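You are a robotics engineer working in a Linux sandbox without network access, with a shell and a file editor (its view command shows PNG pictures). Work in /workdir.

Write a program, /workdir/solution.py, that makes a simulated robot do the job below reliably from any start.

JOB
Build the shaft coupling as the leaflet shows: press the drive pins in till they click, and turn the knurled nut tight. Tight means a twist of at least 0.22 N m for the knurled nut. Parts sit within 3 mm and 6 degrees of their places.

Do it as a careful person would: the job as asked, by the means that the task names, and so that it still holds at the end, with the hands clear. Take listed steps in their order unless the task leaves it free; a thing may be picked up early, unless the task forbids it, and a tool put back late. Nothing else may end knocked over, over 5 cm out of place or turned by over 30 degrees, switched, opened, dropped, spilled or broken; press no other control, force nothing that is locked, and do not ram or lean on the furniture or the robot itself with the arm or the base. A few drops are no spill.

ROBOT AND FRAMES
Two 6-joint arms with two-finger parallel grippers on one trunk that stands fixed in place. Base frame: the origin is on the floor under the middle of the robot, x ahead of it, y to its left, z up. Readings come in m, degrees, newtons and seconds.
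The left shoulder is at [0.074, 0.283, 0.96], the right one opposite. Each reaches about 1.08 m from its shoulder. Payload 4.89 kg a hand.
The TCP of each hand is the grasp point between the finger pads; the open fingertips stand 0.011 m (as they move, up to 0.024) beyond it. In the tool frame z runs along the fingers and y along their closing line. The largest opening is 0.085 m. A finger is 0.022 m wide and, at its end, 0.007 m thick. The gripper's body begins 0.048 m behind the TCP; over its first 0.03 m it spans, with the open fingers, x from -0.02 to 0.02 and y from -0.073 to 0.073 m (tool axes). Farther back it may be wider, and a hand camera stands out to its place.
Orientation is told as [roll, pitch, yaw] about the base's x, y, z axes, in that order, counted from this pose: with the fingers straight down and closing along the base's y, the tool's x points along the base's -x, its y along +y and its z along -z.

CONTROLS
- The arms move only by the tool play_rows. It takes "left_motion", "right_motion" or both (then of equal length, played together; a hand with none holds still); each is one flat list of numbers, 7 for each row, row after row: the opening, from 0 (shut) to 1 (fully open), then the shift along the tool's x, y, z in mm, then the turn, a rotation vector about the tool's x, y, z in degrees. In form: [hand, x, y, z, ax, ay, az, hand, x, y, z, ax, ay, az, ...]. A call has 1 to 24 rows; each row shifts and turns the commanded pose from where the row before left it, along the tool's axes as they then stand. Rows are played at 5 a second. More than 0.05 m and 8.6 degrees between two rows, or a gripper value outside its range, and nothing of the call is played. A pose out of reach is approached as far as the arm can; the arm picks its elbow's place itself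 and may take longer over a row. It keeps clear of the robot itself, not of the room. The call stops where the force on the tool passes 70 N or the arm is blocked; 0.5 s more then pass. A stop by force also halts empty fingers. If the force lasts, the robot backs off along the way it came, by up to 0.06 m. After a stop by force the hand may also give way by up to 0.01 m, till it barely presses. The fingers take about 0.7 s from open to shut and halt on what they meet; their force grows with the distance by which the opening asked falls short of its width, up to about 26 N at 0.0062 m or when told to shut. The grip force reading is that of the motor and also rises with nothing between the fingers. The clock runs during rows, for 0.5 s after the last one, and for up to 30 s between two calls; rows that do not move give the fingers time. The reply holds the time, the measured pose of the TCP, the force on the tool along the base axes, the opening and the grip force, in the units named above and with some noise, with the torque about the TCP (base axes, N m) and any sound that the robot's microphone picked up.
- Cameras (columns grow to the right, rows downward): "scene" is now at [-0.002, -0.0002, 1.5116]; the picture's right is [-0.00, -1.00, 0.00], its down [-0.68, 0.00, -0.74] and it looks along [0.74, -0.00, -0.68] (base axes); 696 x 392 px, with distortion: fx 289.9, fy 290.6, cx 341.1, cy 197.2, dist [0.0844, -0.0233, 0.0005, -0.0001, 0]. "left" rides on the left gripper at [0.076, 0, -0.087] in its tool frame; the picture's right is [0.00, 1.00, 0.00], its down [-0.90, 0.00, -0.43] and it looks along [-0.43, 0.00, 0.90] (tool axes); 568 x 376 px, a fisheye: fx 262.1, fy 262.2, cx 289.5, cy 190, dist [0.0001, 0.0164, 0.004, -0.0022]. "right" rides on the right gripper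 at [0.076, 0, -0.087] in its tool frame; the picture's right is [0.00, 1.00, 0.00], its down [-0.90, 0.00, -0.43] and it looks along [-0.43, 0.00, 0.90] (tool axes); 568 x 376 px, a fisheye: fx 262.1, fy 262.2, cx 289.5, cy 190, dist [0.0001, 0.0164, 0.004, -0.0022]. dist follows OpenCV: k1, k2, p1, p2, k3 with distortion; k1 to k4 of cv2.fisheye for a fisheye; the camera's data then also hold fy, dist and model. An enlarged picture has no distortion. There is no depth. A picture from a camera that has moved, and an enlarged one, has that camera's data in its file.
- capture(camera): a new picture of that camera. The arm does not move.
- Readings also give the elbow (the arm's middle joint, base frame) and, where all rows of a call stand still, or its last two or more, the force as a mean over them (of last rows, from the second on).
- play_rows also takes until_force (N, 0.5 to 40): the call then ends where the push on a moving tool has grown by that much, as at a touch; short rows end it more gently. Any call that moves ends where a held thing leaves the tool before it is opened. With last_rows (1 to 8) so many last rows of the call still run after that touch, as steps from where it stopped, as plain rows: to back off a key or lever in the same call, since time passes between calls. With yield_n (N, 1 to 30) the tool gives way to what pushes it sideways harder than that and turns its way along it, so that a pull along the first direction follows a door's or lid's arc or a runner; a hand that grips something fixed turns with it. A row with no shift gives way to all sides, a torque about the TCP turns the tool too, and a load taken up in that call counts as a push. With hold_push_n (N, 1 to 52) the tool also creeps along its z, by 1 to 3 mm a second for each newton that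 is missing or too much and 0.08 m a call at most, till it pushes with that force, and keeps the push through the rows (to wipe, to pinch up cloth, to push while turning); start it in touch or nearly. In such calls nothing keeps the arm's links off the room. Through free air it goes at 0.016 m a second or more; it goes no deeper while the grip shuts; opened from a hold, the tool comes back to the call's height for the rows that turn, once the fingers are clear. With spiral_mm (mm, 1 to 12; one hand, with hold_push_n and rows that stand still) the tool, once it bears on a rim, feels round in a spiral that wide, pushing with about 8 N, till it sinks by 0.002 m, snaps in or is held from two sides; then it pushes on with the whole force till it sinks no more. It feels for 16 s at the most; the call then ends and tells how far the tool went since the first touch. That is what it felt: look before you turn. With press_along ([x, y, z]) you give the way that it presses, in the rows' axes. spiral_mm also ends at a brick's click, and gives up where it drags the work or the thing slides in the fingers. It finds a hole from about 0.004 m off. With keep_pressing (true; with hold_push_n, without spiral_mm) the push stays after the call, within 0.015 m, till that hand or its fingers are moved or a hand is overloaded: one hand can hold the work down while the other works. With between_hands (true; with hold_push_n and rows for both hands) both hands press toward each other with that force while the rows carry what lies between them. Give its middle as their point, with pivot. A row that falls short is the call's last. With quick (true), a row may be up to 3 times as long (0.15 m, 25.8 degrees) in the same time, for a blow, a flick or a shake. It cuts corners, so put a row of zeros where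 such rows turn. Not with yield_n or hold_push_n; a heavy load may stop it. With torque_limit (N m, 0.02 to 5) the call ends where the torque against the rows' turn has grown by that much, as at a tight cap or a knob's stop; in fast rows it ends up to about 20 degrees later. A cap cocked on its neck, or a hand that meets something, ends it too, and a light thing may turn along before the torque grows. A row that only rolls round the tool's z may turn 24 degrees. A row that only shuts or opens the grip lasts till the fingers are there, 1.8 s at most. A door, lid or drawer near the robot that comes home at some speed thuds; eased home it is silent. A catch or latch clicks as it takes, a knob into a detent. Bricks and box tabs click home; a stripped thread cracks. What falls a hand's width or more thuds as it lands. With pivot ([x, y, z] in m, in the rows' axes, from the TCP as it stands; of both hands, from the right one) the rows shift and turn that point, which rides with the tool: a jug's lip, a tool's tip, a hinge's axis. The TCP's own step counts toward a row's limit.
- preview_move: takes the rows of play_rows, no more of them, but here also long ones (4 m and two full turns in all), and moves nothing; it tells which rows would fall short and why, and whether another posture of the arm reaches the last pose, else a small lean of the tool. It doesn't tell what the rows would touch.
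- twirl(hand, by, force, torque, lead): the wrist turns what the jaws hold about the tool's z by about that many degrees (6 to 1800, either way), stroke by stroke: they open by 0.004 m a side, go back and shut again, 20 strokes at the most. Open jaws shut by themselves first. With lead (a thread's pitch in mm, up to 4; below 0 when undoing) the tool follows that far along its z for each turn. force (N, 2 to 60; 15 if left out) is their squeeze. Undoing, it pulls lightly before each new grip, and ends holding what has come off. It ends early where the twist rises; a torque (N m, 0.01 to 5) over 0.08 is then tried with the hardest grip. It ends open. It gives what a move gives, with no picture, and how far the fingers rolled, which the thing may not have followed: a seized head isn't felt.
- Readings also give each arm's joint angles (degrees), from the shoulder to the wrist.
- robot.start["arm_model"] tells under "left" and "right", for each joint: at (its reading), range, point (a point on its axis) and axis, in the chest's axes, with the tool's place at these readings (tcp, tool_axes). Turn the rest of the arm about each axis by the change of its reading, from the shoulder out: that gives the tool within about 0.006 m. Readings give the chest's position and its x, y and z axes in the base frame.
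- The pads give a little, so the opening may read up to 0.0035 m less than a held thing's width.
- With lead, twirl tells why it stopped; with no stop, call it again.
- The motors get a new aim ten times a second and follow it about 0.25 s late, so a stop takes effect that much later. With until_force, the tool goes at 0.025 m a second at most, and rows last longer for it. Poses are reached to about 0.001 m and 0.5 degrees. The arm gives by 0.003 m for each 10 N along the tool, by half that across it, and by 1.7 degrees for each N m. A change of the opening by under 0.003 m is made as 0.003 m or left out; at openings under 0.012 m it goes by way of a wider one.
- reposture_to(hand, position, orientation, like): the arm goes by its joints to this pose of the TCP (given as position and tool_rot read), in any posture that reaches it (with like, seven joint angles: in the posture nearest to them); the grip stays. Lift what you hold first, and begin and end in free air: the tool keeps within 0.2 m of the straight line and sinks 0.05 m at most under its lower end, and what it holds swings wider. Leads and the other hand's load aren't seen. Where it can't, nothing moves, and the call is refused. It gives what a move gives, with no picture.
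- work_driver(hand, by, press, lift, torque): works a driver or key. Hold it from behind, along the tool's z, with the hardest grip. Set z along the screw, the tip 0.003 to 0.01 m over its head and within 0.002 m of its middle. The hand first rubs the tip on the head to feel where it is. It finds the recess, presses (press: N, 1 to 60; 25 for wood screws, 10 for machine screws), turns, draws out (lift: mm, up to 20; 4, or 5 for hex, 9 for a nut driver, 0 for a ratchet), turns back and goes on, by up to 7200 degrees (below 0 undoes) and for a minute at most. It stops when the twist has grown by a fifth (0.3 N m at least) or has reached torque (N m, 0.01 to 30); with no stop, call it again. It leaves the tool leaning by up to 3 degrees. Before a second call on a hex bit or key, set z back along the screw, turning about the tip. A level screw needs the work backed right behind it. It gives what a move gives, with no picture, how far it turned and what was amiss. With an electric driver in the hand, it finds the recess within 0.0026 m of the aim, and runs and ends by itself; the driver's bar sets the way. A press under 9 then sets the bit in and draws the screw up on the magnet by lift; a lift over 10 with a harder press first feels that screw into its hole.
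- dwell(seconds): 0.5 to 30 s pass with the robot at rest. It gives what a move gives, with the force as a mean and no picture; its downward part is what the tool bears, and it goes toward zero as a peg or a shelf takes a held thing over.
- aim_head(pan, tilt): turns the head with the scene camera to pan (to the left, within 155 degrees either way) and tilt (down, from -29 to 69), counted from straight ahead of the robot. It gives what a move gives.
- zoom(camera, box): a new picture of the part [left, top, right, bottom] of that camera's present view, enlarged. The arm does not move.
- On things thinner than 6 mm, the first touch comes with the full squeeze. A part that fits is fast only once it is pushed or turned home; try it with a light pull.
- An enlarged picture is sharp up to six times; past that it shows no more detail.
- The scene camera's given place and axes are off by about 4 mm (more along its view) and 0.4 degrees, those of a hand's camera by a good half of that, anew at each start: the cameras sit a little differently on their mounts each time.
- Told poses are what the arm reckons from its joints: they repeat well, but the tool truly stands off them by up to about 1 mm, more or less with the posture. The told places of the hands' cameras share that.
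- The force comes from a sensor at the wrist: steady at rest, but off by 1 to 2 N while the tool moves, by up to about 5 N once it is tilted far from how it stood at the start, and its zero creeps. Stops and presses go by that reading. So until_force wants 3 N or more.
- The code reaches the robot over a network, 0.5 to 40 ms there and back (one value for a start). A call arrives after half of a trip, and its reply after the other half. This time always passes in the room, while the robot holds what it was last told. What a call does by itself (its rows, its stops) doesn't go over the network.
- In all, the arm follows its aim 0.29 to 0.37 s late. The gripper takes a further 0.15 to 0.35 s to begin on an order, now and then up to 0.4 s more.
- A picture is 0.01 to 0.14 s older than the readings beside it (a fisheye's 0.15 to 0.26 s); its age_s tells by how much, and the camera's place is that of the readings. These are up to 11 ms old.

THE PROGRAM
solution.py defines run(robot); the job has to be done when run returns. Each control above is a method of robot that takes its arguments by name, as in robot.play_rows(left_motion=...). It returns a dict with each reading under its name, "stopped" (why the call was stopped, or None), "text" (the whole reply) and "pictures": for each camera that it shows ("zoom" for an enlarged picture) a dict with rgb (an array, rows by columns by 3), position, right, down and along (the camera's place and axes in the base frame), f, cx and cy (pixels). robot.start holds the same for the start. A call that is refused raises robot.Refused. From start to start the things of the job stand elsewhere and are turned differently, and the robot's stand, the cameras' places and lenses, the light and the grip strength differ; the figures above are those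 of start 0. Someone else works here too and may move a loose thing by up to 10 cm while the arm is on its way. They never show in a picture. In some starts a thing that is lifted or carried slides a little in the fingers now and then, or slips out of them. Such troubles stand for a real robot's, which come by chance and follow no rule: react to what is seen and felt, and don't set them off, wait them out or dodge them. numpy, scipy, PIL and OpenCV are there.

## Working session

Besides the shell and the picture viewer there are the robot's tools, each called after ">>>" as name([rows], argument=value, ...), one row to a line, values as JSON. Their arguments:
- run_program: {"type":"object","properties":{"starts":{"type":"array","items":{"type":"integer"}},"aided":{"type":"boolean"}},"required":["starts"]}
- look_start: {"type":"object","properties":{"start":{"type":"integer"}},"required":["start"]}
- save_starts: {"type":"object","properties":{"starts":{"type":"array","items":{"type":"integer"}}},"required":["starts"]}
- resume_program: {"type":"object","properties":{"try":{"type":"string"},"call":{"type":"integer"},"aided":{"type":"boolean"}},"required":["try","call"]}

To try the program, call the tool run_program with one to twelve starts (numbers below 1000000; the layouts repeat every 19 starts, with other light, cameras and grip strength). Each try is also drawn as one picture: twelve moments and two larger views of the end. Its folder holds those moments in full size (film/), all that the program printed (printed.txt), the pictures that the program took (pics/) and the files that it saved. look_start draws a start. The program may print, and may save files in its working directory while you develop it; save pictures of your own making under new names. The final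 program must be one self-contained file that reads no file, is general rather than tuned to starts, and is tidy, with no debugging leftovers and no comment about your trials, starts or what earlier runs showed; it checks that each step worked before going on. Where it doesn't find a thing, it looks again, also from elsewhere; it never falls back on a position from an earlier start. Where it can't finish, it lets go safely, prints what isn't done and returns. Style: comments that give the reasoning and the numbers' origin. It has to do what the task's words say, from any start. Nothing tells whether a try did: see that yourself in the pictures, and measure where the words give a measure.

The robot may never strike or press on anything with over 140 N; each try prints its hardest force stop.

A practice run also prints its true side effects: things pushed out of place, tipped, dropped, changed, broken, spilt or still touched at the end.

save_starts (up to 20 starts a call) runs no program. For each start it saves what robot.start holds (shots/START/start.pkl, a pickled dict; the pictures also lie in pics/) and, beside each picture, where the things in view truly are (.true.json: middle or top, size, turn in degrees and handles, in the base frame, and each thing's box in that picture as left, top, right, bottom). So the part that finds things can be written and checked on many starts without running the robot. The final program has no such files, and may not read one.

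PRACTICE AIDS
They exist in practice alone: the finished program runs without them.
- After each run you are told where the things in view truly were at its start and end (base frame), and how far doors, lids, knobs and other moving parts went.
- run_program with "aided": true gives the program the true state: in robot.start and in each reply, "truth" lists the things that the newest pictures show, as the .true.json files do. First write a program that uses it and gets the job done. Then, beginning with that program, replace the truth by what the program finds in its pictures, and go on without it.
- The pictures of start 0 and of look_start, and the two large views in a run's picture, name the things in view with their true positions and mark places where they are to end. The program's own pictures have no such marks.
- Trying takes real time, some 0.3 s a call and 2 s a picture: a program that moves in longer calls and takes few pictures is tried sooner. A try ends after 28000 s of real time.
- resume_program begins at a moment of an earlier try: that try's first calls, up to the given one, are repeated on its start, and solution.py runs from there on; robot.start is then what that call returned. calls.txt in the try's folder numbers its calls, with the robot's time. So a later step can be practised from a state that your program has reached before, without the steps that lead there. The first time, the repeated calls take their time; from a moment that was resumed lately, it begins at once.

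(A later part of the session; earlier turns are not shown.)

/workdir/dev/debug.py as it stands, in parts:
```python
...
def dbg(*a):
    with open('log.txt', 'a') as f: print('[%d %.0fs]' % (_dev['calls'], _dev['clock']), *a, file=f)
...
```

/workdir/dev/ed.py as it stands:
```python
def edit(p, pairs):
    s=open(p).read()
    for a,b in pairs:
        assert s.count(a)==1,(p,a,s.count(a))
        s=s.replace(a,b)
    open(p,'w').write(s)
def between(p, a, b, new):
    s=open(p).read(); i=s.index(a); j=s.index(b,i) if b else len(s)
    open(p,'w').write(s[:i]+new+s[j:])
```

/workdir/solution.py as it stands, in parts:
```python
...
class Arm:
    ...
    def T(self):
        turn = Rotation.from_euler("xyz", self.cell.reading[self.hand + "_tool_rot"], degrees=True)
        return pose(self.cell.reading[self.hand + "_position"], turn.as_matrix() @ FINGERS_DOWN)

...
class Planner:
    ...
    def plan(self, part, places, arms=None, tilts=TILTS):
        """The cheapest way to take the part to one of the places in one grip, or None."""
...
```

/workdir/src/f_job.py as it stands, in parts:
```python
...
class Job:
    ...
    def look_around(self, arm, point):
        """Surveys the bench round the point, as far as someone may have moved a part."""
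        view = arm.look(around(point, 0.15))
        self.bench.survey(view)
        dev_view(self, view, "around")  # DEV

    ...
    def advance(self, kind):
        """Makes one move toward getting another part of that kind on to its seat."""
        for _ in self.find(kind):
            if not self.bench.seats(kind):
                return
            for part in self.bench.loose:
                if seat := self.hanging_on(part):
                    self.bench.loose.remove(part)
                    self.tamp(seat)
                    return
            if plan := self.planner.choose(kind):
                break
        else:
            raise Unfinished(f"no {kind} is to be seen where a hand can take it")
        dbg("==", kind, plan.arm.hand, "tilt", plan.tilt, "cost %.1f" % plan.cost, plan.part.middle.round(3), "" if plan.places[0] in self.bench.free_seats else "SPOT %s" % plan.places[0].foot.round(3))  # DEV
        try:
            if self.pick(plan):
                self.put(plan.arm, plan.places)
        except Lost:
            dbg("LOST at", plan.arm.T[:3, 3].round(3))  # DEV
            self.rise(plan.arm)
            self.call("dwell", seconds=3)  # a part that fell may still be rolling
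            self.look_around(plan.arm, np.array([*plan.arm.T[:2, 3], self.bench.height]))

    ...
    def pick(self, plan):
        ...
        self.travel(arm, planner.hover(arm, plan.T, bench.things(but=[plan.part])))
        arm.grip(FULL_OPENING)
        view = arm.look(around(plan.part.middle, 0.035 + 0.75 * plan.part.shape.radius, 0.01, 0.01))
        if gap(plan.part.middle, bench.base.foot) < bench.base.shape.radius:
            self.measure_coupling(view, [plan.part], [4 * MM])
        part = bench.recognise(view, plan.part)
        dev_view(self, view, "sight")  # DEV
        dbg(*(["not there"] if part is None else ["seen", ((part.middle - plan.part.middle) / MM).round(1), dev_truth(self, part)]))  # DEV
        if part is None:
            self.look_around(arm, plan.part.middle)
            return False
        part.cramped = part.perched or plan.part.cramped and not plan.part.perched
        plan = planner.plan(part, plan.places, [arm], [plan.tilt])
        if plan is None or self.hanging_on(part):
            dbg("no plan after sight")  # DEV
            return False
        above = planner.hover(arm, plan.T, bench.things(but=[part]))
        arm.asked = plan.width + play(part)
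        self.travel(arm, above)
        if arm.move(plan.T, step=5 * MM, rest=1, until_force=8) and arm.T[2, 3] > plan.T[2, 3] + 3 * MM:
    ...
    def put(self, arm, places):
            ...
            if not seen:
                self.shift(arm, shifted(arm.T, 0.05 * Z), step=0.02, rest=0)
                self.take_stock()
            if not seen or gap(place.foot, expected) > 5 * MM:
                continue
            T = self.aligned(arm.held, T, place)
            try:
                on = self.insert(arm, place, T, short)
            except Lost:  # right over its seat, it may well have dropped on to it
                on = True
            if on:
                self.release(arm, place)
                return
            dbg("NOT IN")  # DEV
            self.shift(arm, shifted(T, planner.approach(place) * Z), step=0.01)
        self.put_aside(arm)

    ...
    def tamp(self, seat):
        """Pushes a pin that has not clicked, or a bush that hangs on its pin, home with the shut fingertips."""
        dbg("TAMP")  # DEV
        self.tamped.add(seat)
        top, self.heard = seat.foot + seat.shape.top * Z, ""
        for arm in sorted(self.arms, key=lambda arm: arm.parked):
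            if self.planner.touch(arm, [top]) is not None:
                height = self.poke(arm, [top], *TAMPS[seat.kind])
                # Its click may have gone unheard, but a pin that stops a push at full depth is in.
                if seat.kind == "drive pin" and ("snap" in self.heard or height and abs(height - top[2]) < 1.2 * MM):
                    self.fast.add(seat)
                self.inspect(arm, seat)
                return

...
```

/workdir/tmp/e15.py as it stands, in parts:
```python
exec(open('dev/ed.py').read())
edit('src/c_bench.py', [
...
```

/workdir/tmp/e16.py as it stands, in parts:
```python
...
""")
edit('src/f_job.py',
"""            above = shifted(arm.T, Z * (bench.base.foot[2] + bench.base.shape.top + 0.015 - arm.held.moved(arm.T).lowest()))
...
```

```bash
cd /workdir && cat > tmp/e17.py <<'EOF'
exec(open('dev/ed.py').read())
edit('src/f_job.py', [
("""            dbg("LOST at", plan.arm.T[:3, 3].round(3))  # DEV
""", """            dbg("LOST at", plan.arm.T[:3, 3].round(3))  # DEV
            print(f"A {kind} has left the fingers; looking for it.")
"""),
("""        if part is None:
            self.look_around(arm, plan.part.middle)
""", """        if part is None:
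            print(f"A {kind} is not where it was seen; looking round.")
            self.look_around(arm, plan.part.middle)
"""),
("""            except Lost:  # right over its seat, it may well have dropped on to it
                on = True
""", """            except Lost:  # it may well have dropped on to it
                print(f"A {place.kind} has left the fingers right over its seat.")
                on = True
"""),
("""        dbg("TAMP")  # DEV
""", """        dbg("TAMP")  # DEV
        print(f"A {seat.kind} is not home; pushing it down.")
"""),
])
EOF
python3 tmp/e17.py && ./build.sh dev/debug.py && cp solution.py tmp/solution_026.py && rm -rf tmp/src_026 && cp -r src tmp/src_026 && cat dev/debug.py
```

```text
import os, time, pickle
np.set_printoptions(suppress=True, linewidth=200)
_dev = {'n': 0, 'calls': 0, 'clock': 0}
def dbg(*a):
    with open('log.txt', 'a') as f: print('[%d %.0fs]' % (_dev['calls'], _dev['clock']), *a, file=f)
def dev_call(job, control, args, reply):
    if not _dev['calls']: pickle.dump(job.robot.start, open('start.pkl', 'wb'))
    if 'spiral_mm' in args or control == 'twirl': open('texts.txt', 'a').write('[%d] %s\n\n' % (_dev['calls'] + 1, reply['text']))
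    _dev['calls'] += 1; _dev['clock'] = reply.get('clock', _dev['clock'])
    h = [l for l in reply['text'].splitlines() if l.startswith('heard')]
    if [l for l in h if l != 'heard: snap' or 'hold_push_n' not in args] or (reply.get('stopped') and 'as much as was asked' not in reply['stopped'] and 'it sank' not in reply['stopped'] and control != 'twirl') or 'short' in reply['text']:
        dbg('   *', control, (reply.get('stopped') or '')[:110], h, [l[-60:] for l in reply['text'].splitlines() if 'short' in l])
    if control == 'zoom': _dev['pic'] = reply['pictures']['zoom']
def dev_truth(job, part):
    ts = [t for t in job.reading.get('truth') or [] if t['name'] == part.kind]
    if not ts: return ''
    t = min(ts, key=lambda t: gap(t['centre'], part.middle)); return 'err', ((part.middle - t['centre']) / MM).round(1)
def dev_view(job, v, name, arm=None):
    b = job.bench; im = np.uint8(np.clip(v.rgb[..., ::-1], 0, 255)).copy()
    held = [arm.held.moved(arm.T)] if arm and arm.held else []
    for p in b.coupling() + b.loose + held:
        if not v.shows(p.skin()).any(): continue
        pts = v.outline([p], [t for t in b.things(but=[p, b.mat]) + held if t is not p and gap(t.middle, p.middle) < .15])[0]
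        for u in v.project(pts): cv2.circle(im, tuple(int(k) for k in u.round()), 0, (255, 0, 255) if p in held else (0, 255, 255), -1)
    for t in [b.mat, b.rack, b.leaflet] + b.strange:
        cv2.polylines(im, [np.int32(hull(np.clip(v.project(t.hulls()[0]), -1e4, 1e4)))], True, (0, 0, 255) if t in b.strange else (255, 255, 0))
    cv2.putText(im, '%d %s' % (_dev['calls'], name), (5, 18), 0, .6, (255, 255, 255), 2)
    cv2.imwrite('v%04d_%s.jpg' % (_dev['calls'], name), im)
    if name in ('scene', 'around', 'find'): dbg(name, [sum(p.kind == k for p in b.loose) for k in NEEDED], [(p.kind, p.middle.round(3), p.axis.round(2)) for p in b.loose if p.perched or abs(p.axis[2]) < .9], 'strange', [s.middle.round(2) for s in b.strange])
    state = dict(base=b.base.T, fitted=[(p.kind, p.T) for p in b.fitted], loose=[(p.kind, p.T) for p in b.loose], seats=[(p.kind, p.T) for p in b.free_seats], height=b.height, mat_colour=b.mat_colour, perched=[p.perched for p in b.loose], truth=job.reading.get('truth'),
                 boxes={k: (getattr(b, k).T, getattr(b, k).half) for k in ('mat', 'rack', 'leaflet', 'top')}, mounts=[a.mount for a in job.arms], shift=job.scene_shift,
                 reading={k: x for k, x in job.reading.items() if k not in ('pictures', 'truth')}, held=[(p.kind, p.T) for p in held], T=v.T, told=v.told, f=v.f, centre=v.centre,
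                 hiders=[(h.T, h.half) for h in v.hiders if isinstance(h, Box)], png=cv2.imencode('.png', np.uint8(np.clip(v.rgb, 0, 255)))[1], parked=[a.parked for a in job.arms])
    pickle.dump(state, open('s%04d_%s.pkl' % (_dev['calls'], name), 'wb'))
```

>>> run_program(starts=[400,402,405,407,409,411,412,414,416,417,403,408])

```text
start 400: the program ran to its end; ended at 879 s after 436 calls; force stops 0; side effects: none; picture: runs/026_start400/film.png
truly, at the start (base frame, m): rubber bush middle [0.943, 0.178, 0.751], turned -158.0 degrees; rubber bush middle [0.648, -0.066, 0.751], turned -146.0 degrees; rubber bush middle [0.953, 0.044, 0.751], turned -54.0 degrees; rubber bush middle [0.642, 0.053, 0.751], turned 122.0 degrees; rubber bush middle [0.622, 0.223, 0.751], turned 119.0 degrees; rubber bush middle [0.727, 0.395, 0.751], turned -37.0 degrees; spacer ring middle [0.843, -0.323, 0.745], turned -91.0 degrees; hub flange middle [0.849, -0.205, 0.758], turned -21.0 degrees; collared bush middle [0.742, -0.418, 0.759], turned -158.0 degrees; thick washer middle [0.721, -0.257, 0.744], turned 48.0 degrees; drive pin middle [0.882, 0.132, 0.76], turned -134.0 degrees; drive pin middle [0.715, 0.09, 0.764], turned 13.0 degrees; drive pin middle [0.916, -0.041, 0.76], turned -143.0 degrees; drive pin middle [0.89, 0.068, 0.76], turned -128.0 degrees; drive pin middle [0.79, 0.429, 0.76], turned -141.0 degrees; drive pin middle [0.697, 0.254, 0.76], turned 94.0 degrees
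truly, at the end (base frame, m): rubber bush middle [0.818, -0.022, 0.777], turned 173.0 degrees; rubber bush middle [0.78, 0.044, 0.777], turned -131.0 degrees; rubber bush middle [0.742, 0.022, 0.777], turned -63.0 degrees; rubber bush middle [0.78, -0.044, 0.777], turned 68.0 degrees; rubber bush middle [0.742, -0.022, 0.777], turned 135.0 degrees; rubber bush middle [0.818, 0.022, 0.777], turned -86.0 degrees; spacer ring middle [0.78, 0.0, 0.767], turned -104.0 degrees; hub flange middle [0.781, 0.0, 0.79], turned -30.0 degrees; collared bush middle [0.78, 0.0, 0.797], turned -130.0 degrees; thick washer middle [0.78, 0.001, 0.82], turned 63.0 degrees; drive pin middle [0.742, 0.022, 0.77], turned -119.0 degrees; drive pin middle [0.818, 0.022, 0.77], turned 73.0 degrees; drive pin middle [0.742, -0.022, 0.77], turned -143.0 degrees; drive pin middle [0.818, -0.022, 0.77], turned -158.0 degrees; drive pin middle [0.78, -0.044, 0.77], turned 177.0 degrees; drive pin middle [0.78, 0.044, 0.77], turned 71.0 degrees
A rubber bush is not where it was seen; looking round.
A rubber bush is not home; pushing it down.
The coupling is built, and its nut has been turned to 0.33 N m.

start 402: the program ran to its end; ended at 951 s after 427 calls; force stops 0; side effects: none; picture: runs/026_start402/film.png
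truly, at the start (base frame, m): rubber bush middle [0.689, 0.102, 0.751], turned 64.0 degrees; rubber bush middle [0.637, 0.031, 0.751], turned 65.0 degrees; rubber bush middle [0.881, 0.083, 0.751], turned -39.0 degrees; rubber bush middle [0.881, -0.03, 0.751], turned -155.0 degrees; rubber bush middle [0.642, -0.014, 0.751], turned 63.0 degrees; rubber bush middle [0.961, -0.111, 0.751], turned -150.0 degrees; spacer ring middle [0.73, -0.208, 0.745], turned 27.0 degrees; hub flange middle [0.874, -0.246, 0.758], turned -4.0 degrees; collared bush middle [0.746, -0.309, 0.759], turned -57.0 degrees; thick washer middle [0.666, -0.277, 0.744], turned 163.0 degrees; drive pin middle [0.93, -0.02, 0.76], turned -137.0 degrees; drive pin middle [0.913, 0.02, 0.748], turned 89.0 degrees; drive pin middle [0.956, 0.194, 0.76], turned 170.0 degrees; drive pin middle [0.914, 0.265, 0.76], turned -3.0 degrees; drive pin middle [0.779, 0.094, 0.747], turned 160.0 degrees; drive pin middle [0.743, 0.297, 0.76], turned 174.0 degrees
truly, at the end (base frame, m): rubber bush middle [0.78, -0.006, 0.777], turned 48.0 degrees; rubber bush middle [0.818, -0.028, 0.777], turned 125.0 degrees; rubber bush middle [0.742, -0.028, 0.777], turned -53.0 degrees; rubber bush middle [0.818, -0.072, 0.777], turned 172.0 degrees; rubber bush middle [0.742, -0.072, 0.777], turned 68.0 degrees; rubber bush middle [0.78, -0.094, 0.777], turned -151.0 degrees; spacer ring middle [0.78, -0.05, 0.767], turned 45.0 degrees; hub flange middle [0.78, -0.05, 0.79], turned -31.0 degrees; collared bush middle [0.78, -0.05, 0.797], turned -42.0 degrees; thick washer middle [0.78, -0.05, 0.82], turned 179.0 degrees; drive pin middle [0.742, -0.072, 0.77], turned -138.0 degrees; drive pin middle [0.742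, -0.028, 0.77], turned 77.0 degrees; drive pin middle [0.818, -0.028, 0.77], turned 81.0 degrees; drive pin middle [0.818, -0.072, 0.77], turned 28.0 degrees; drive pin middle [0.78, -0.006, 0.77], turned 40.0 degrees; drive pin middle [0.78, -0.094, 0.77], turned 159.0 degrees
A rubber bush is not where it was seen; looking round.
The coupling is built, and its nut has been turned to 0.33 N m.

start 405: the program ran to its end; ended at 931 s after 431 calls; force stops 0; side effects: none; picture: runs/026_start405/film.png
truly, at the start (base frame, m): rubber bush middle [0.859, 0.454, 0.751], turned -87.0 degrees; rubber bush middle [0.731, 0.017, 0.751], turned 134.0 degrees; rubber bush middle [1.024, 0.055, 0.751], turned 167.0 degrees; rubber bush middle [0.941, 0.411, 0.751], turned -101.0 degrees; rubber bush middle [0.717, 0.08, 0.751], turned -97.0 degrees; rubber bush middle [0.729, 0.261, 0.751], turned 159.0 degrees; spacer ring middle [0.893, -0.273, 0.745], turned 72.0 degrees; hub flange middle [0.918, -0.157, 0.758], turned -101.0 degrees; collared bush middle [0.758, -0.074, 0.759], turned 179.0 degrees; thick washer middle [0.748, -0.324, 0.744], turned -178.0 degrees; drive pin middle [1.031, -0.026, 0.76], turned 132.0 degrees; drive pin middle [0.901, 0.422, 0.76], turned 3.0 degrees; drive pin middle [1.028, 0.307, 0.76], turned -154.0 degrees; drive pin middle [0.774, 0.207, 0.76], turned 40.0 degrees; drive pin middle [0.72, 0.158, 0.76], turned 21.0 degrees; drive pin middle [0.737, 0.351, 0.76], turned -146.0 degrees
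truly, at the end (base frame, m): rubber bush middle [0.842, 0.028, 0.777], turned -31.0 degrees; rubber bush middle [0.918, 0.028, 0.777], turned 90.0 degrees; rubber bush middle [0.842, 0.072, 0.777], turned 172.0 degrees; rubber bush middle [0.88, 0.094, 0.777], turned -82.0 degrees; rubber bush middle [0.918, 0.072, 0.777], turned 172.0 degrees; rubber bush middle [0.88, 0.006, 0.777], turned 172.0 degrees; spacer ring middle [0.881, 0.05, 0.767], turned 67.0 degrees; hub flange middle [0.88, 0.05, 0.79], turned -91.0 degrees; collared bush middle [0.88, 0.05, 0.797], turned -167.0 degrees; thick washer middle [0.88, 0.05, 0.82], turned -163.0 degrees; drive pin middle [0.842, 0.028, 0.77], turned 178.0 degrees; drive pin middle [0.88, 0.094, 0.77], turned -71.0 degrees; drive pin middle [0.842, 0.072, 0.77], turned -169.0 degrees; drive pin middle [0.918, 0.072, 0.77], turned 115.0 degrees; drive pin middle [0.918, 0.028, 0.77], turned -7.0 degrees; drive pin middle [0.88, 0.006, 0.77], turned -160.0 degrees
A rubber bush has left the fingers; looking for it.
The coupling is built, and its nut has been turned to 0.33 N m.

start 407: the program ran to its end; ended at 922 s after 440 calls; force stops 0; side effects: none; picture: runs/026_start407/film.png
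truly, at the start (base frame, m): rubber bush middle [0.664, 0.319, 0.751], turned -45.0 degrees; rubber bush middle [0.647, 0.368, 0.751], turned 134.0 degrees; rubber bush middle [0.637, 0.155, 0.751], turned 89.0 degrees; rubber bush middle [0.712, 0.31, 0.751], turned 100.0 degrees; rubber bush middle [0.748, 0.518, 0.751], turned 83.0 degrees; rubber bush middle [0.67, 0.429, 0.751], turned -22.0 degrees; spacer ring middle [0.639, 0.001, 0.745], turned 92.0 degrees; hub flange middle [0.843, -0.177, 0.758], turned -86.0 degrees; collared bush middle [0.675, -0.273, 0.759], turned 39.0 degrees; thick washer middle [0.818, -0.057, 0.744], turned -62.0 degrees; drive pin middle [0.693, 0.263, 0.76], turned 135.0 degrees; drive pin middle [0.738, 0.184, 0.764], turned 167.0 degrees; drive pin middle [0.952, 0.357, 0.76], turned -66.0 degrees; drive pin middle [0.892, 0.226, 0.76], turned -97.0 degrees; drive pin middle [0.609, 0.24, 0.76], turned 21.0 degrees; drive pin middle [0.624, 0.064, 0.76], turned 111.0 degrees
truly, at the end (base frame, m): rubber bush middle [0.818, 0.078, 0.777], turned -9.0 degrees; rubber bush middle [0.78, 0.056, 0.777], turned 148.0 degrees; rubber bush middle [0.819, 0.122, 0.777], turned 117.0 degrees; rubber bush middle [0.742, 0.122, 0.777], turned 83.0 degrees; rubber bush middle [0.78, 0.144, 0.777], turned 53.0 degrees; rubber bush middle [0.742, 0.078, 0.777], turned -68.0 degrees; spacer ring middle [0.78, 0.1, 0.767], turned 75.0 degrees; hub flange middle [0.78, 0.1, 0.79], turned -90.0 degrees; collared bush middle [0.78, 0.1, 0.797], turned 67.0 degrees; thick washer middle [0.78, 0.101, 0.82], turned -48.0 degrees; drive pin middle [0.818, 0.078, 0.77], turned 119.0 degrees; drive pin middle [0.742, 0.078, 0.77], turned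 103.0 degrees; drive pin middle [0.742, 0.122, 0.77], turned -81.0 degrees; drive pin middle [0.78, 0.144, 0.77], turned -112.0 degrees; drive pin middle [0.78, 0.056, 0.77], turned -24.0 degrees; drive pin middle [0.818, 0.122, 0.77], turned 111.0 degrees
A rubber bush is not home; pushing it down.
A knurled nut has left the fingers; looking for it.
The coupling is built, and its nut has been turned to 0.33 N m.

start 409: the program ran to its end; ended at 943 s after 426 calls; force stops 0; side effects: none; picture: runs/026_start409/film.png
truly, at the start (base frame, m): rubber bush middle [0.894, 0.087, 0.751], turned 102.0 degrees; rubber bush middle [0.623, -0.047, 0.751], turned 50.0 degrees; rubber bush middle [0.767, 0.295, 0.751], turned 154.0 degrees; rubber bush middle [0.641, 0.144, 0.751], turned 76.0 degrees; rubber bush middle [0.794, 0.381, 0.751], turned 128.0 degrees; rubber bush middle [0.968, 0.134, 0.751], turned 34.0 degrees; spacer ring middle [0.848, -0.414, 0.745], turned -8.0 degrees; hub flange middle [0.883, -0.255, 0.758], turned 179.0 degrees; collared bush middle [0.638, -0.106, 0.759], turned -142.0 degrees; thick washer middle [0.691, -0.255, 0.744], turned -43.0 degrees; drive pin middle [0.828, 0.306, 0.747], turned -154.0 degrees; drive pin middle [0.784, 0.089, 0.76], turned 69.0 degrees; drive pin middle [0.702, 0.241, 0.76], turned -131.0 degrees; drive pin middle [0.726, 0.097, 0.76], turned 10.0 degrees; drive pin middle [0.948, -0.024, 0.76], turned 176.0 degrees; drive pin middle [0.924, -0.07, 0.76], turned -37.0 degrees
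truly, at the end (base frame, m): rubber bush middle [0.78, -0.094, 0.777], turned 130.0 degrees; rubber bush middle [0.818, -0.072, 0.777], turned 97.0 degrees; rubber bush middle [0.742, -0.072, 0.777], turned 68.0 degrees; rubber bush middle [0.78, -0.006, 0.777], turned 81.0 degrees; rubber bush middle [0.818, -0.028, 0.777], turned 4.0 degrees; rubber bush middle [0.742, -0.028, 0.777], turned 22.0 degrees; spacer ring middle [0.78, -0.05, 0.767], turned -11.0 degrees; hub flange middle [0.78, -0.05, 0.79], turned -150.0 degrees; collared bush middle [0.78, -0.05, 0.797], turned -143.0 degrees; thick washer middle [0.779, -0.05, 0.82], turned -28.0 degrees; drive pin middle [0.742, -0.072, 0.77], turned 27.0 degrees; drive pin middle [0.818, -0.072, 0.77], turned 128.0 degrees; drive pin middle [0.78, -0.006, 0.77], turned -161.0 degrees; drive pin middle [0.818, -0.028, 0.77], turned -51.0 degrees; drive pin middle [0.742, -0.028, 0.77], turned 160.0 degrees; drive pin middle [0.78, -0.094, 0.77], turned 8.0 degrees
A rubber bush is not home; pushing it down.
The coupling is built, and its nut has been turned to 0.33 N m.

start 411: the program ran to its end; ended at 1034 s after 489 calls; force stops 0; side effects: none; picture: runs/026_start411/film.png
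truly, at the start (base frame, m): rubber bush middle [0.664, 0.245, 0.751], turned 91.0 degrees; rubber bush middle [0.814, 0.25, 0.751], turned -179.0 degrees; rubber bush middle [0.946, 0.088, 0.751], turned -76.0 degrees; rubber bush middle [0.958, 0.206, 0.751], turned 29.0 degrees; rubber bush middle [0.781, 0.458, 0.751], turned 155.0 degrees; rubber bush middle [0.962, 0.442, 0.751], turned -82.0 degrees; spacer ring middle [0.691, 0.165, 0.745], turned -15.0 degrees; hub flange middle [0.883, -0.096, 0.758], turned -130.0 degrees; collared bush middle [0.793, -0.303, 0.759], turned 138.0 degrees; thick washer middle [0.884, -0.308, 0.744], turned -161.0 degrees; drive pin middle [0.723, 0.41, 0.76], turned 105.0 degrees; drive pin middle [0.951, 0.249, 0.76], turned -128.0 degrees; drive pin middle [0.789, 0.336, 0.76], turned -170.0 degrees; drive pin middle [0.99, 0.163, 0.76], turned -62.0 degrees; drive pin middle [0.823, 0.502, 0.76], turned -76.0 degrees; drive pin middle [0.694, 0.094, 0.747], turned -112.0 degrees
truly, at the end (base frame, m): rubber bush middle [0.868, 0.123, 0.777], turned 107.0 degrees; rubber bush middle [0.792, 0.123, 0.777], turned 172.0 degrees; rubber bush middle [0.83, 0.144, 0.777], turned -75.0 degrees; rubber bush middle [0.792, 0.078, 0.777], turned 14.0 degrees; rubber bush middle [0.83, 0.056, 0.777], turned 89.0 degrees; rubber bush middle [0.868, 0.078, 0.777], turned -88.0 degrees; spacer ring middle [0.83, 0.1, 0.767], turned -45.0 degrees; hub flange middle [0.83, 0.101, 0.79], turned -151.0 degrees; collared bush middle [0.83, 0.1, 0.797], turned 165.0 degrees; thick washer middle [0.83, 0.1, 0.82], turned -132.0 degrees; drive pin middle [0.868, 0.122, 0.77], turned 102.0 degrees; drive pin middle [0.83, 0.144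, 0.77], turned -143.0 degrees; drive pin middle [0.83, 0.056, 0.77], turned 56.0 degrees; drive pin middle [0.792, 0.078, 0.77], turned -62.0 degrees; drive pin middle [0.868, 0.078, 0.77], turned -107.0 degrees; drive pin middle [0.792, 0.122, 0.77], turned -110.0 degrees
A drive pin has left the fingers; looking for it.
A drive pin has left the fingers; looking for it.
The coupling is built, and its nut has been turned to 0.33 N m.

start 412: the program ran to its end; ended at 967 s after 451 calls; force stops 0; side effects: none; picture: runs/026_start412/film.png
truly, at the start (base frame, m): rubber bush middle [0.64, 0.165, 0.751], turned -60.0 degrees; rubber bush middle [0.688, 0.115, 0.751], turned -146.0 degrees; rubber bush middle [0.945, 0.261, 0.751], turned 87.0 degrees; rubber bush middle [0.912, -0.058, 0.751], turned -58.0 degrees; rubber bush middle [0.937, -0.002, 0.751], turned -106.0 degrees; rubber bush middle [0.607, 0.252, 0.751], turned 110.0 degrees; spacer ring middle [0.635, -0.096, 0.745], turned -41.0 degrees; hub flange middle [0.708, -0.272, 0.758], turned 140.0 degrees; collared bush middle [0.853, -0.238, 0.759], turned 74.0 degrees; thick washer middle [0.759, -0.514, 0.744], turned 62.0 degrees; drive pin middle [0.747, 0.162, 0.76], turned 78.0 degrees; drive pin middle [0.866, 0.092, 0.76], turned 154.0 degrees; drive pin middle [0.703, 0.158, 0.76], turned 62.0 degrees; drive pin middle [0.679, 0.343, 0.76], turned -136.0 degrees; drive pin middle [0.687, 0.248, 0.76], turned -120.0 degrees; drive pin middle [0.621, 0.011, 0.76], turned 118.0 degrees
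truly, at the end (base frame, m): rubber bush middle [0.78, -0.094, 0.777], turned -88.0 degrees; rubber bush middle [0.78, -0.006, 0.777], turned -176.0 degrees; rubber bush middle [0.742, -0.028, 0.777], turned 74.0 degrees; rubber bush middle [0.818, -0.028, 0.777], turned -75.0 degrees; rubber bush middle [0.742, -0.072, 0.777], turned -105.0 degrees; rubber bush middle [0.818, -0.072, 0.777], turned 34.0 degrees; spacer ring middle [0.78, -0.05, 0.767], turned -77.0 degrees; hub flange middle [0.78, -0.05, 0.79], turned 150.0 degrees; collared bush middle [0.78, -0.05, 0.797], turned 90.0 degrees; thick washer middle [0.781, -0.05, 0.82], turned 91.0 degrees; drive pin middle [0.742, -0.072, 0.77], turned 4.0 degrees; drive pin middle [0.78, -0.094, 0.77], turned 169.0 degrees; drive pin middle [0.818, -0.028, 0.77], turned 47.0 degrees; drive pin middle [0.742, -0.028, 0.77], turned -150.0 degrees; drive pin middle [0.78, -0.006, 0.77], turned -165.0 degrees; drive pin middle [0.818, -0.072, 0.77], turned 160.0 degrees
A rubber bush has left the fingers; looking for it.
The coupling is built, and its nut has been turned to 0.33 N m.

start 414: the program ran to its end; ended at 844 s after 372 calls; force stops 0; side effects: none; picture: runs/026_start414/film.png
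truly, at the start (base frame, m): rubber bush middle [0.677, 0.111, 0.751], turned 140.0 degrees; rubber bush middle [0.699, 0.171, 0.751], turned 19.0 degrees; rubber bush middle [0.801, 0.234, 0.751], turned 4.0 degrees; rubber bush middle [0.953, 0.113, 0.751], turned -143.0 degrees; rubber bush middle [1.083, 0.21, 0.751], turned 157.0 degrees; rubber bush middle [1.042, 0.155, 0.751], turned 87.0 degrees; spacer ring middle [0.733, -0.313, 0.745], turned 104.0 degrees; hub flange middle [0.885, -0.361, 0.758], turned 127.0 degrees; collared bush middle [0.956, -0.111, 0.759], turned 76.0 degrees; thick washer middle [0.755, -0.428, 0.744], turned 66.0 degrees; drive pin middle [0.753, 0.23, 0.76], turned 139.0 degrees; drive pin middle [0.785, 0.147, 0.76], turned 65.0 degrees; drive pin middle [0.806, -0.14, 0.748], turned -9.0 degrees; drive pin middle [0.798, 0.304, 0.76], turned -88.0 degrees; drive pin middle [0.834, 0.359, 0.76], turned -89.0 degrees; drive pin middle [0.714, 0.419, 0.76], turned 55.0 degrees
truly, at the end (base frame, m): rubber bush middle [0.868, 0.022, 0.777], turned 97.0 degrees; rubber bush middle [0.83, -0.043, 0.777], turned -7.0 degrees; rubber bush middle [0.792, 0.022, 0.777], turned -8.0 degrees; rubber bush middle [0.868, -0.022, 0.777], turned -155.0 degrees; rubber bush middle [0.83, 0.044, 0.777], turned 117.0 degrees; rubber bush middle [0.792, -0.022, 0.777], turned 88.0 degrees; spacer ring middle [0.83, 0.0, 0.767], turned 119.0 degrees; hub flange middle [0.83, 0.0, 0.79], turned 149.0 degrees; collared bush middle [0.83, 0.0, 0.797], turned 91.0 degrees; thick washer middle [0.83, 0.0, 0.82], turned 97.0 degrees; drive pin middle [0.868, 0.022, 0.77], turned 94.0 degrees; drive pin middle [0.868, -0.022, 0.77], turned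 141.0 degrees; drive pin middle [0.792, 0.022, 0.77], turned 95.0 degrees; drive pin middle [0.83, -0.044, 0.77], turned -88.0 degrees; drive pin middle [0.792, -0.022, 0.77], turned -164.0 degrees; drive pin middle [0.83, 0.044, 0.77], turned 10.0 degrees
The coupling is built, and its nut has been turned to 0.33 N m.

start 416: the program ran to its end; ended at 948 s after 442 calls; force stops 0; side effects: none; picture: runs/026_start416/film.png
truly, at the start (base frame, m): rubber bush middle [0.672, 0.096, 0.751], turned -62.0 degrees; rubber bush middle [0.748, 0.251, 0.751], turned -11.0 degrees; rubber bush middle [0.968, -0.001, 0.751], turned -149.0 degrees; rubber bush middle [0.737, 0.11, 0.751], turned 17.0 degrees; rubber bush middle [0.683, 0.013, 0.751], turned 106.0 degrees; rubber bush middle [1.007, 0.055, 0.751], turned -176.0 degrees; spacer ring middle [0.791, -0.418, 0.745], turned -20.0 degrees; hub flange middle [0.84, -0.25, 0.758], turned -30.0 degrees; collared bush middle [0.702, -0.171, 0.759], turned 118.0 degrees; thick washer middle [0.744, -0.485, 0.744], turned -74.0 degrees; drive pin middle [0.875, 0.079, 0.76], turned 30.0 degrees; drive pin middle [1.079, 0.241, 0.76], turned -86.0 degrees; drive pin middle [0.712, 0.165, 0.76], turned 132.0 degrees; drive pin middle [0.788, 0.074, 0.76], turned 167.0 degrees; drive pin middle [0.706, 0.323, 0.76], turned 113.0 degrees; drive pin middle [0.775, -0.138, 0.764], turned 56.0 degrees
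truly, at the end (base frame, m): rubber bush middle [0.868, -0.072, 0.777], turned -45.0 degrees; rubber bush middle [0.792, -0.072, 0.777], turned -66.0 degrees; rubber bush middle [0.83, -0.006, 0.777], turned 143.0 degrees; rubber bush middle [0.83, -0.094, 0.777], turned 29.0 degrees; rubber bush middle [0.868, -0.028, 0.777], turned -15.0 degrees; rubber bush middle [0.792, -0.028, 0.777], turned 168.0 degrees; spacer ring middle [0.83, -0.05, 0.767], turned -16.0 degrees; hub flange middle [0.83, -0.05, 0.79], turned -30.0 degrees; collared bush middle [0.83, -0.05, 0.797], turned 121.0 degrees; thick washer middle [0.83, -0.05, 0.82], turned -44.0 degrees; drive pin middle [0.868, -0.028, 0.77], turned 0.0 degrees; drive pin middle [0.792, -0.028, 0.77], turned -131.0 degrees; drive pin middle [0.792, -0.072, 0.77], turned 73.0 degrees; drive pin middle [0.83, -0.094, 0.77], turned -178.0 degrees; drive pin middle [0.83, -0.006, 0.77], turned 84.0 degrees; drive pin middle [0.868, -0.072, 0.77], turned 25.0 degrees
The coupling is built, and its nut has been turned to 0.33 N m.

start 417: the program ran to its end; ended at 700 s after 356 calls; force stops 0; side effects: none; picture: runs/026_start417/film.png
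truly, at the start (base frame, m): rubber bush middle [0.687, 0.273, 0.751], turned -63.0 degrees; rubber bush middle [0.883, 0.381, 0.751], turned -60.0 degrees; rubber bush middle [0.683, 0.063, 0.751], turned 125.0 degrees; rubber bush middle [0.68, 0.154, 0.751], turned -92.0 degrees; rubber bush middle [0.777, 0.341, 0.751], turned -1.0 degrees; rubber bush middle [1.004, 0.277, 0.751], turned 15.0 degrees; spacer ring middle [0.823, -0.465, 0.745], turned 134.0 degrees; hub flange middle [0.855, -0.34, 0.758], turned 89.0 degrees; collared bush middle [0.684, -0.25, 0.759], turned 130.0 degrees; thick washer middle [0.876, -0.212, 0.744], turned 107.0 degrees; drive pin middle [0.903, 0.037, 0.764], turned 67.0 degrees; drive pin middle [0.768, 0.124, 0.76], turned 17.0 degrees; drive pin middle [0.711, 0.229, 0.76], turned -43.0 degrees; drive pin middle [0.85, 0.087, 0.747], turned -179.0 degrees; drive pin middle [0.755, 0.265, 0.76], turned -42.0 degrees; knurled nut middle [0.997, -0.239, 0.748], turned -115.0 degrees
truly, at the end (base frame, m): rubber bush middle [0.83, -0.094, 0.777], turned -52.0 degrees; rubber bush middle [0.83, -0.005, 0.777], turned -173.0 degrees; rubber bush middle [0.868, -0.028, 0.777], turned 138.0 degrees; rubber bush middle [0.868, -0.071, 0.777], turned -174.0 degrees; rubber bush middle [0.792, -0.072, 0.777], turned -52.0 degrees; rubber bush middle [0.792, -0.028, 0.777], turned -2.0 degrees; spacer ring middle [0.819, -0.366, 0.758], turned 139.0 degrees; hub flange middle [0.855, -0.34, 0.758], turned 89.0 degrees; collared bush middle [0.684, -0.25, 0.759], turned 130.0 degrees; thick washer middle [0.876, -0.212, 0.744], turned 107.0 degrees; drive pin middle [0.792, -0.028, 0.77], turned 67.0 degrees; drive pin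 middle [0.868, -0.072, 0.77], turned 77.0 degrees; drive pin middle [0.83, -0.094, 0.77], turned -27.0 degrees; drive pin middle [0.868, -0.028, 0.77], turned -12.0 degrees; knurled nut middle [0.997, -0.239, 0.748], turned -115.0 degrees
A spacer ring has left the fingers; looking for it.
A spacer ring has left the fingers; looking for it.
Stopped: Unfinished('no spacer ring is to be seen where a hand can take it')
Not done: 1 x spacer ring, 1 x hub flange, 1 x collared bush, 1 x thick washer, 1 x knurled nut

start 403: the program ran to its end; ended at 845 s after 397 calls; force stops 0; side effects: none; picture: runs/026_start403/film.png
truly, at the start (base frame, m): rubber bush middle [0.926, 0.232, 0.751], turned 95.0 degrees; rubber bush middle [0.638, -0.046, 0.751], turned 137.0 degrees; rubber bush middle [0.618, 0.191, 0.751], turned 121.0 degrees; rubber bush middle [0.907, 0.138, 0.751], turned 137.0 degrees; rubber bush middle [0.822, 0.359, 0.751], turned -73.0 degrees; rubber bush middle [0.644, 0.371, 0.751], turned 136.0 degrees; spacer ring middle [0.659, -0.188, 0.745], turned -171.0 degrees; hub flange middle [0.862, -0.267, 0.758], turned 161.0 degrees; collared bush middle [0.827, -0.123, 0.759], turned -178.0 degrees; thick washer middle [0.643, -0.343, 0.744], turned 14.0 degrees; drive pin middle [0.878, 0.397, 0.76], turned -12.0 degrees; drive pin middle [0.708, 0.22, 0.76], turned 59.0 degrees; drive pin middle [0.939, 0.067, 0.76], turned 156.0 degrees; drive pin middle [0.931, -0.113, 0.76], turned 147.0 degrees; drive pin middle [0.95, 0.024, 0.76], turned -33.0 degrees; drive pin middle [0.731, 0.292, 0.76], turned 8.0 degrees
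truly, at the end (base frame, m): rubber bush middle [0.78, 0.044, 0.777], turned 127.0 degrees; rubber bush middle [0.818, -0.023, 0.777], turned 144.0 degrees; rubber bush middle [0.78, -0.044, 0.777], turned 82.0 degrees; rubber bush middle [0.742, 0.022, 0.777], turned 166.0 degrees; rubber bush middle [0.742, -0.022, 0.777], turned -98.0 degrees; rubber bush middle [0.818, 0.021, 0.777], turned 118.0 degrees; spacer ring middle [0.78, 0.0, 0.767], turned -169.0 degrees; hub flange middle [0.78, 0.0, 0.79], turned 150.0 degrees; collared bush middle [0.78, 0.0, 0.797], turned -165.0 degrees; thick washer middle [0.78, 0.0, 0.82], turned 44.0 degrees; drive pin middle [0.742, 0.022, 0.77], turned -29.0 degrees; drive pin middle [0.818, 0.022, 0.77], turned 104.0 degrees; drive pin middle [0.78, 0.044, 0.77], turned 156.0 degrees; drive pin middle [0.742, -0.022, 0.77], turned 162.0 degrees; drive pin middle [0.78, -0.044, 0.77], turned -32.0 degrees; drive pin middle [0.818, -0.022, 0.77], turned -7.0 degrees
The coupling is built, and its nut has been turned to 0.33 N m.

start 408: the program ran to its end; ended at 831 s after 391 calls; force stops 0; side effects: none; picture: runs/026_start408/film.png
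truly, at the start (base frame, m): rubber bush middle [0.646, 0.357, 0.751], turned -166.0 degrees; rubber bush middle [0.788, 0.131, 0.751], turned -137.0 degrees; rubber bush middle [0.693, 0.133, 0.751], turned 138.0 degrees; rubber bush middle [0.798, 0.426, 0.751], turned 113.0 degrees; rubber bush middle [0.705, 0.339, 0.751], turned -5.0 degrees; rubber bush middle [0.737, 0.296, 0.751], turned 142.0 degrees; spacer ring middle [0.672, -0.159, 0.745], turned 134.0 degrees; hub flange middle [0.706, -0.422, 0.758], turned 79.0 degrees; collared bush middle [0.638, 0.037, 0.759], turned -141.0 degrees; thick washer middle [0.811, -0.212, 0.744], turned -10.0 degrees; drive pin middle [0.888, 0.122, 0.76], turned -55.0 degrees; drive pin middle [0.721, 0.221, 0.76], turned 77.0 degrees; drive pin middle [0.939, 0.246, 0.76], turned 133.0 degrees; drive pin middle [0.838, 0.129, 0.76], turned -106.0 degrees; drive pin middle [0.927, 0.035, 0.76], turned 167.0 degrees; drive pin middle [0.753, 0.185, 0.76], turned -73.0 degrees
truly, at the end (base frame, m): rubber bush middle [0.742, -0.022, 0.777], turned 158.0 degrees; rubber bush middle [0.818, -0.022, 0.777], turned -128.0 degrees; rubber bush middle [0.742, 0.022, 0.777], turned 140.0 degrees; rubber bush middle [0.818, 0.022, 0.777], turned 79.0 degrees; rubber bush middle [0.78, 0.044, 0.777], turned 11.0 degrees; rubber bush middle [0.78, -0.044, 0.777], turned 128.0 degrees; spacer ring middle [0.78, 0.0, 0.767], turned 136.0 degrees; hub flange middle [0.78, 0.0, 0.79], turned 89.0 degrees; collared bush middle [0.78, 0.0, 0.797], turned -141.0 degrees; thick washer middle [0.78, 0.0, 0.82], turned 4.0 degrees; drive pin middle [0.818, 0.022, 0.77], turned -55.0 degrees; drive pin middle [0.78, -0.044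, 0.77], turned 30.0 degrees; drive pin middle [0.742, 0.022, 0.77], turned 119.0 degrees; drive pin middle [0.742, -0.022, 0.77], turned -61.0 degrees; drive pin middle [0.78, 0.044, 0.77], turned 167.0 degrees; drive pin middle [0.818, -0.022, 0.77], turned -75.0 degrees
The coupling is built, and its nut has been turned to 0.33 N m.
```

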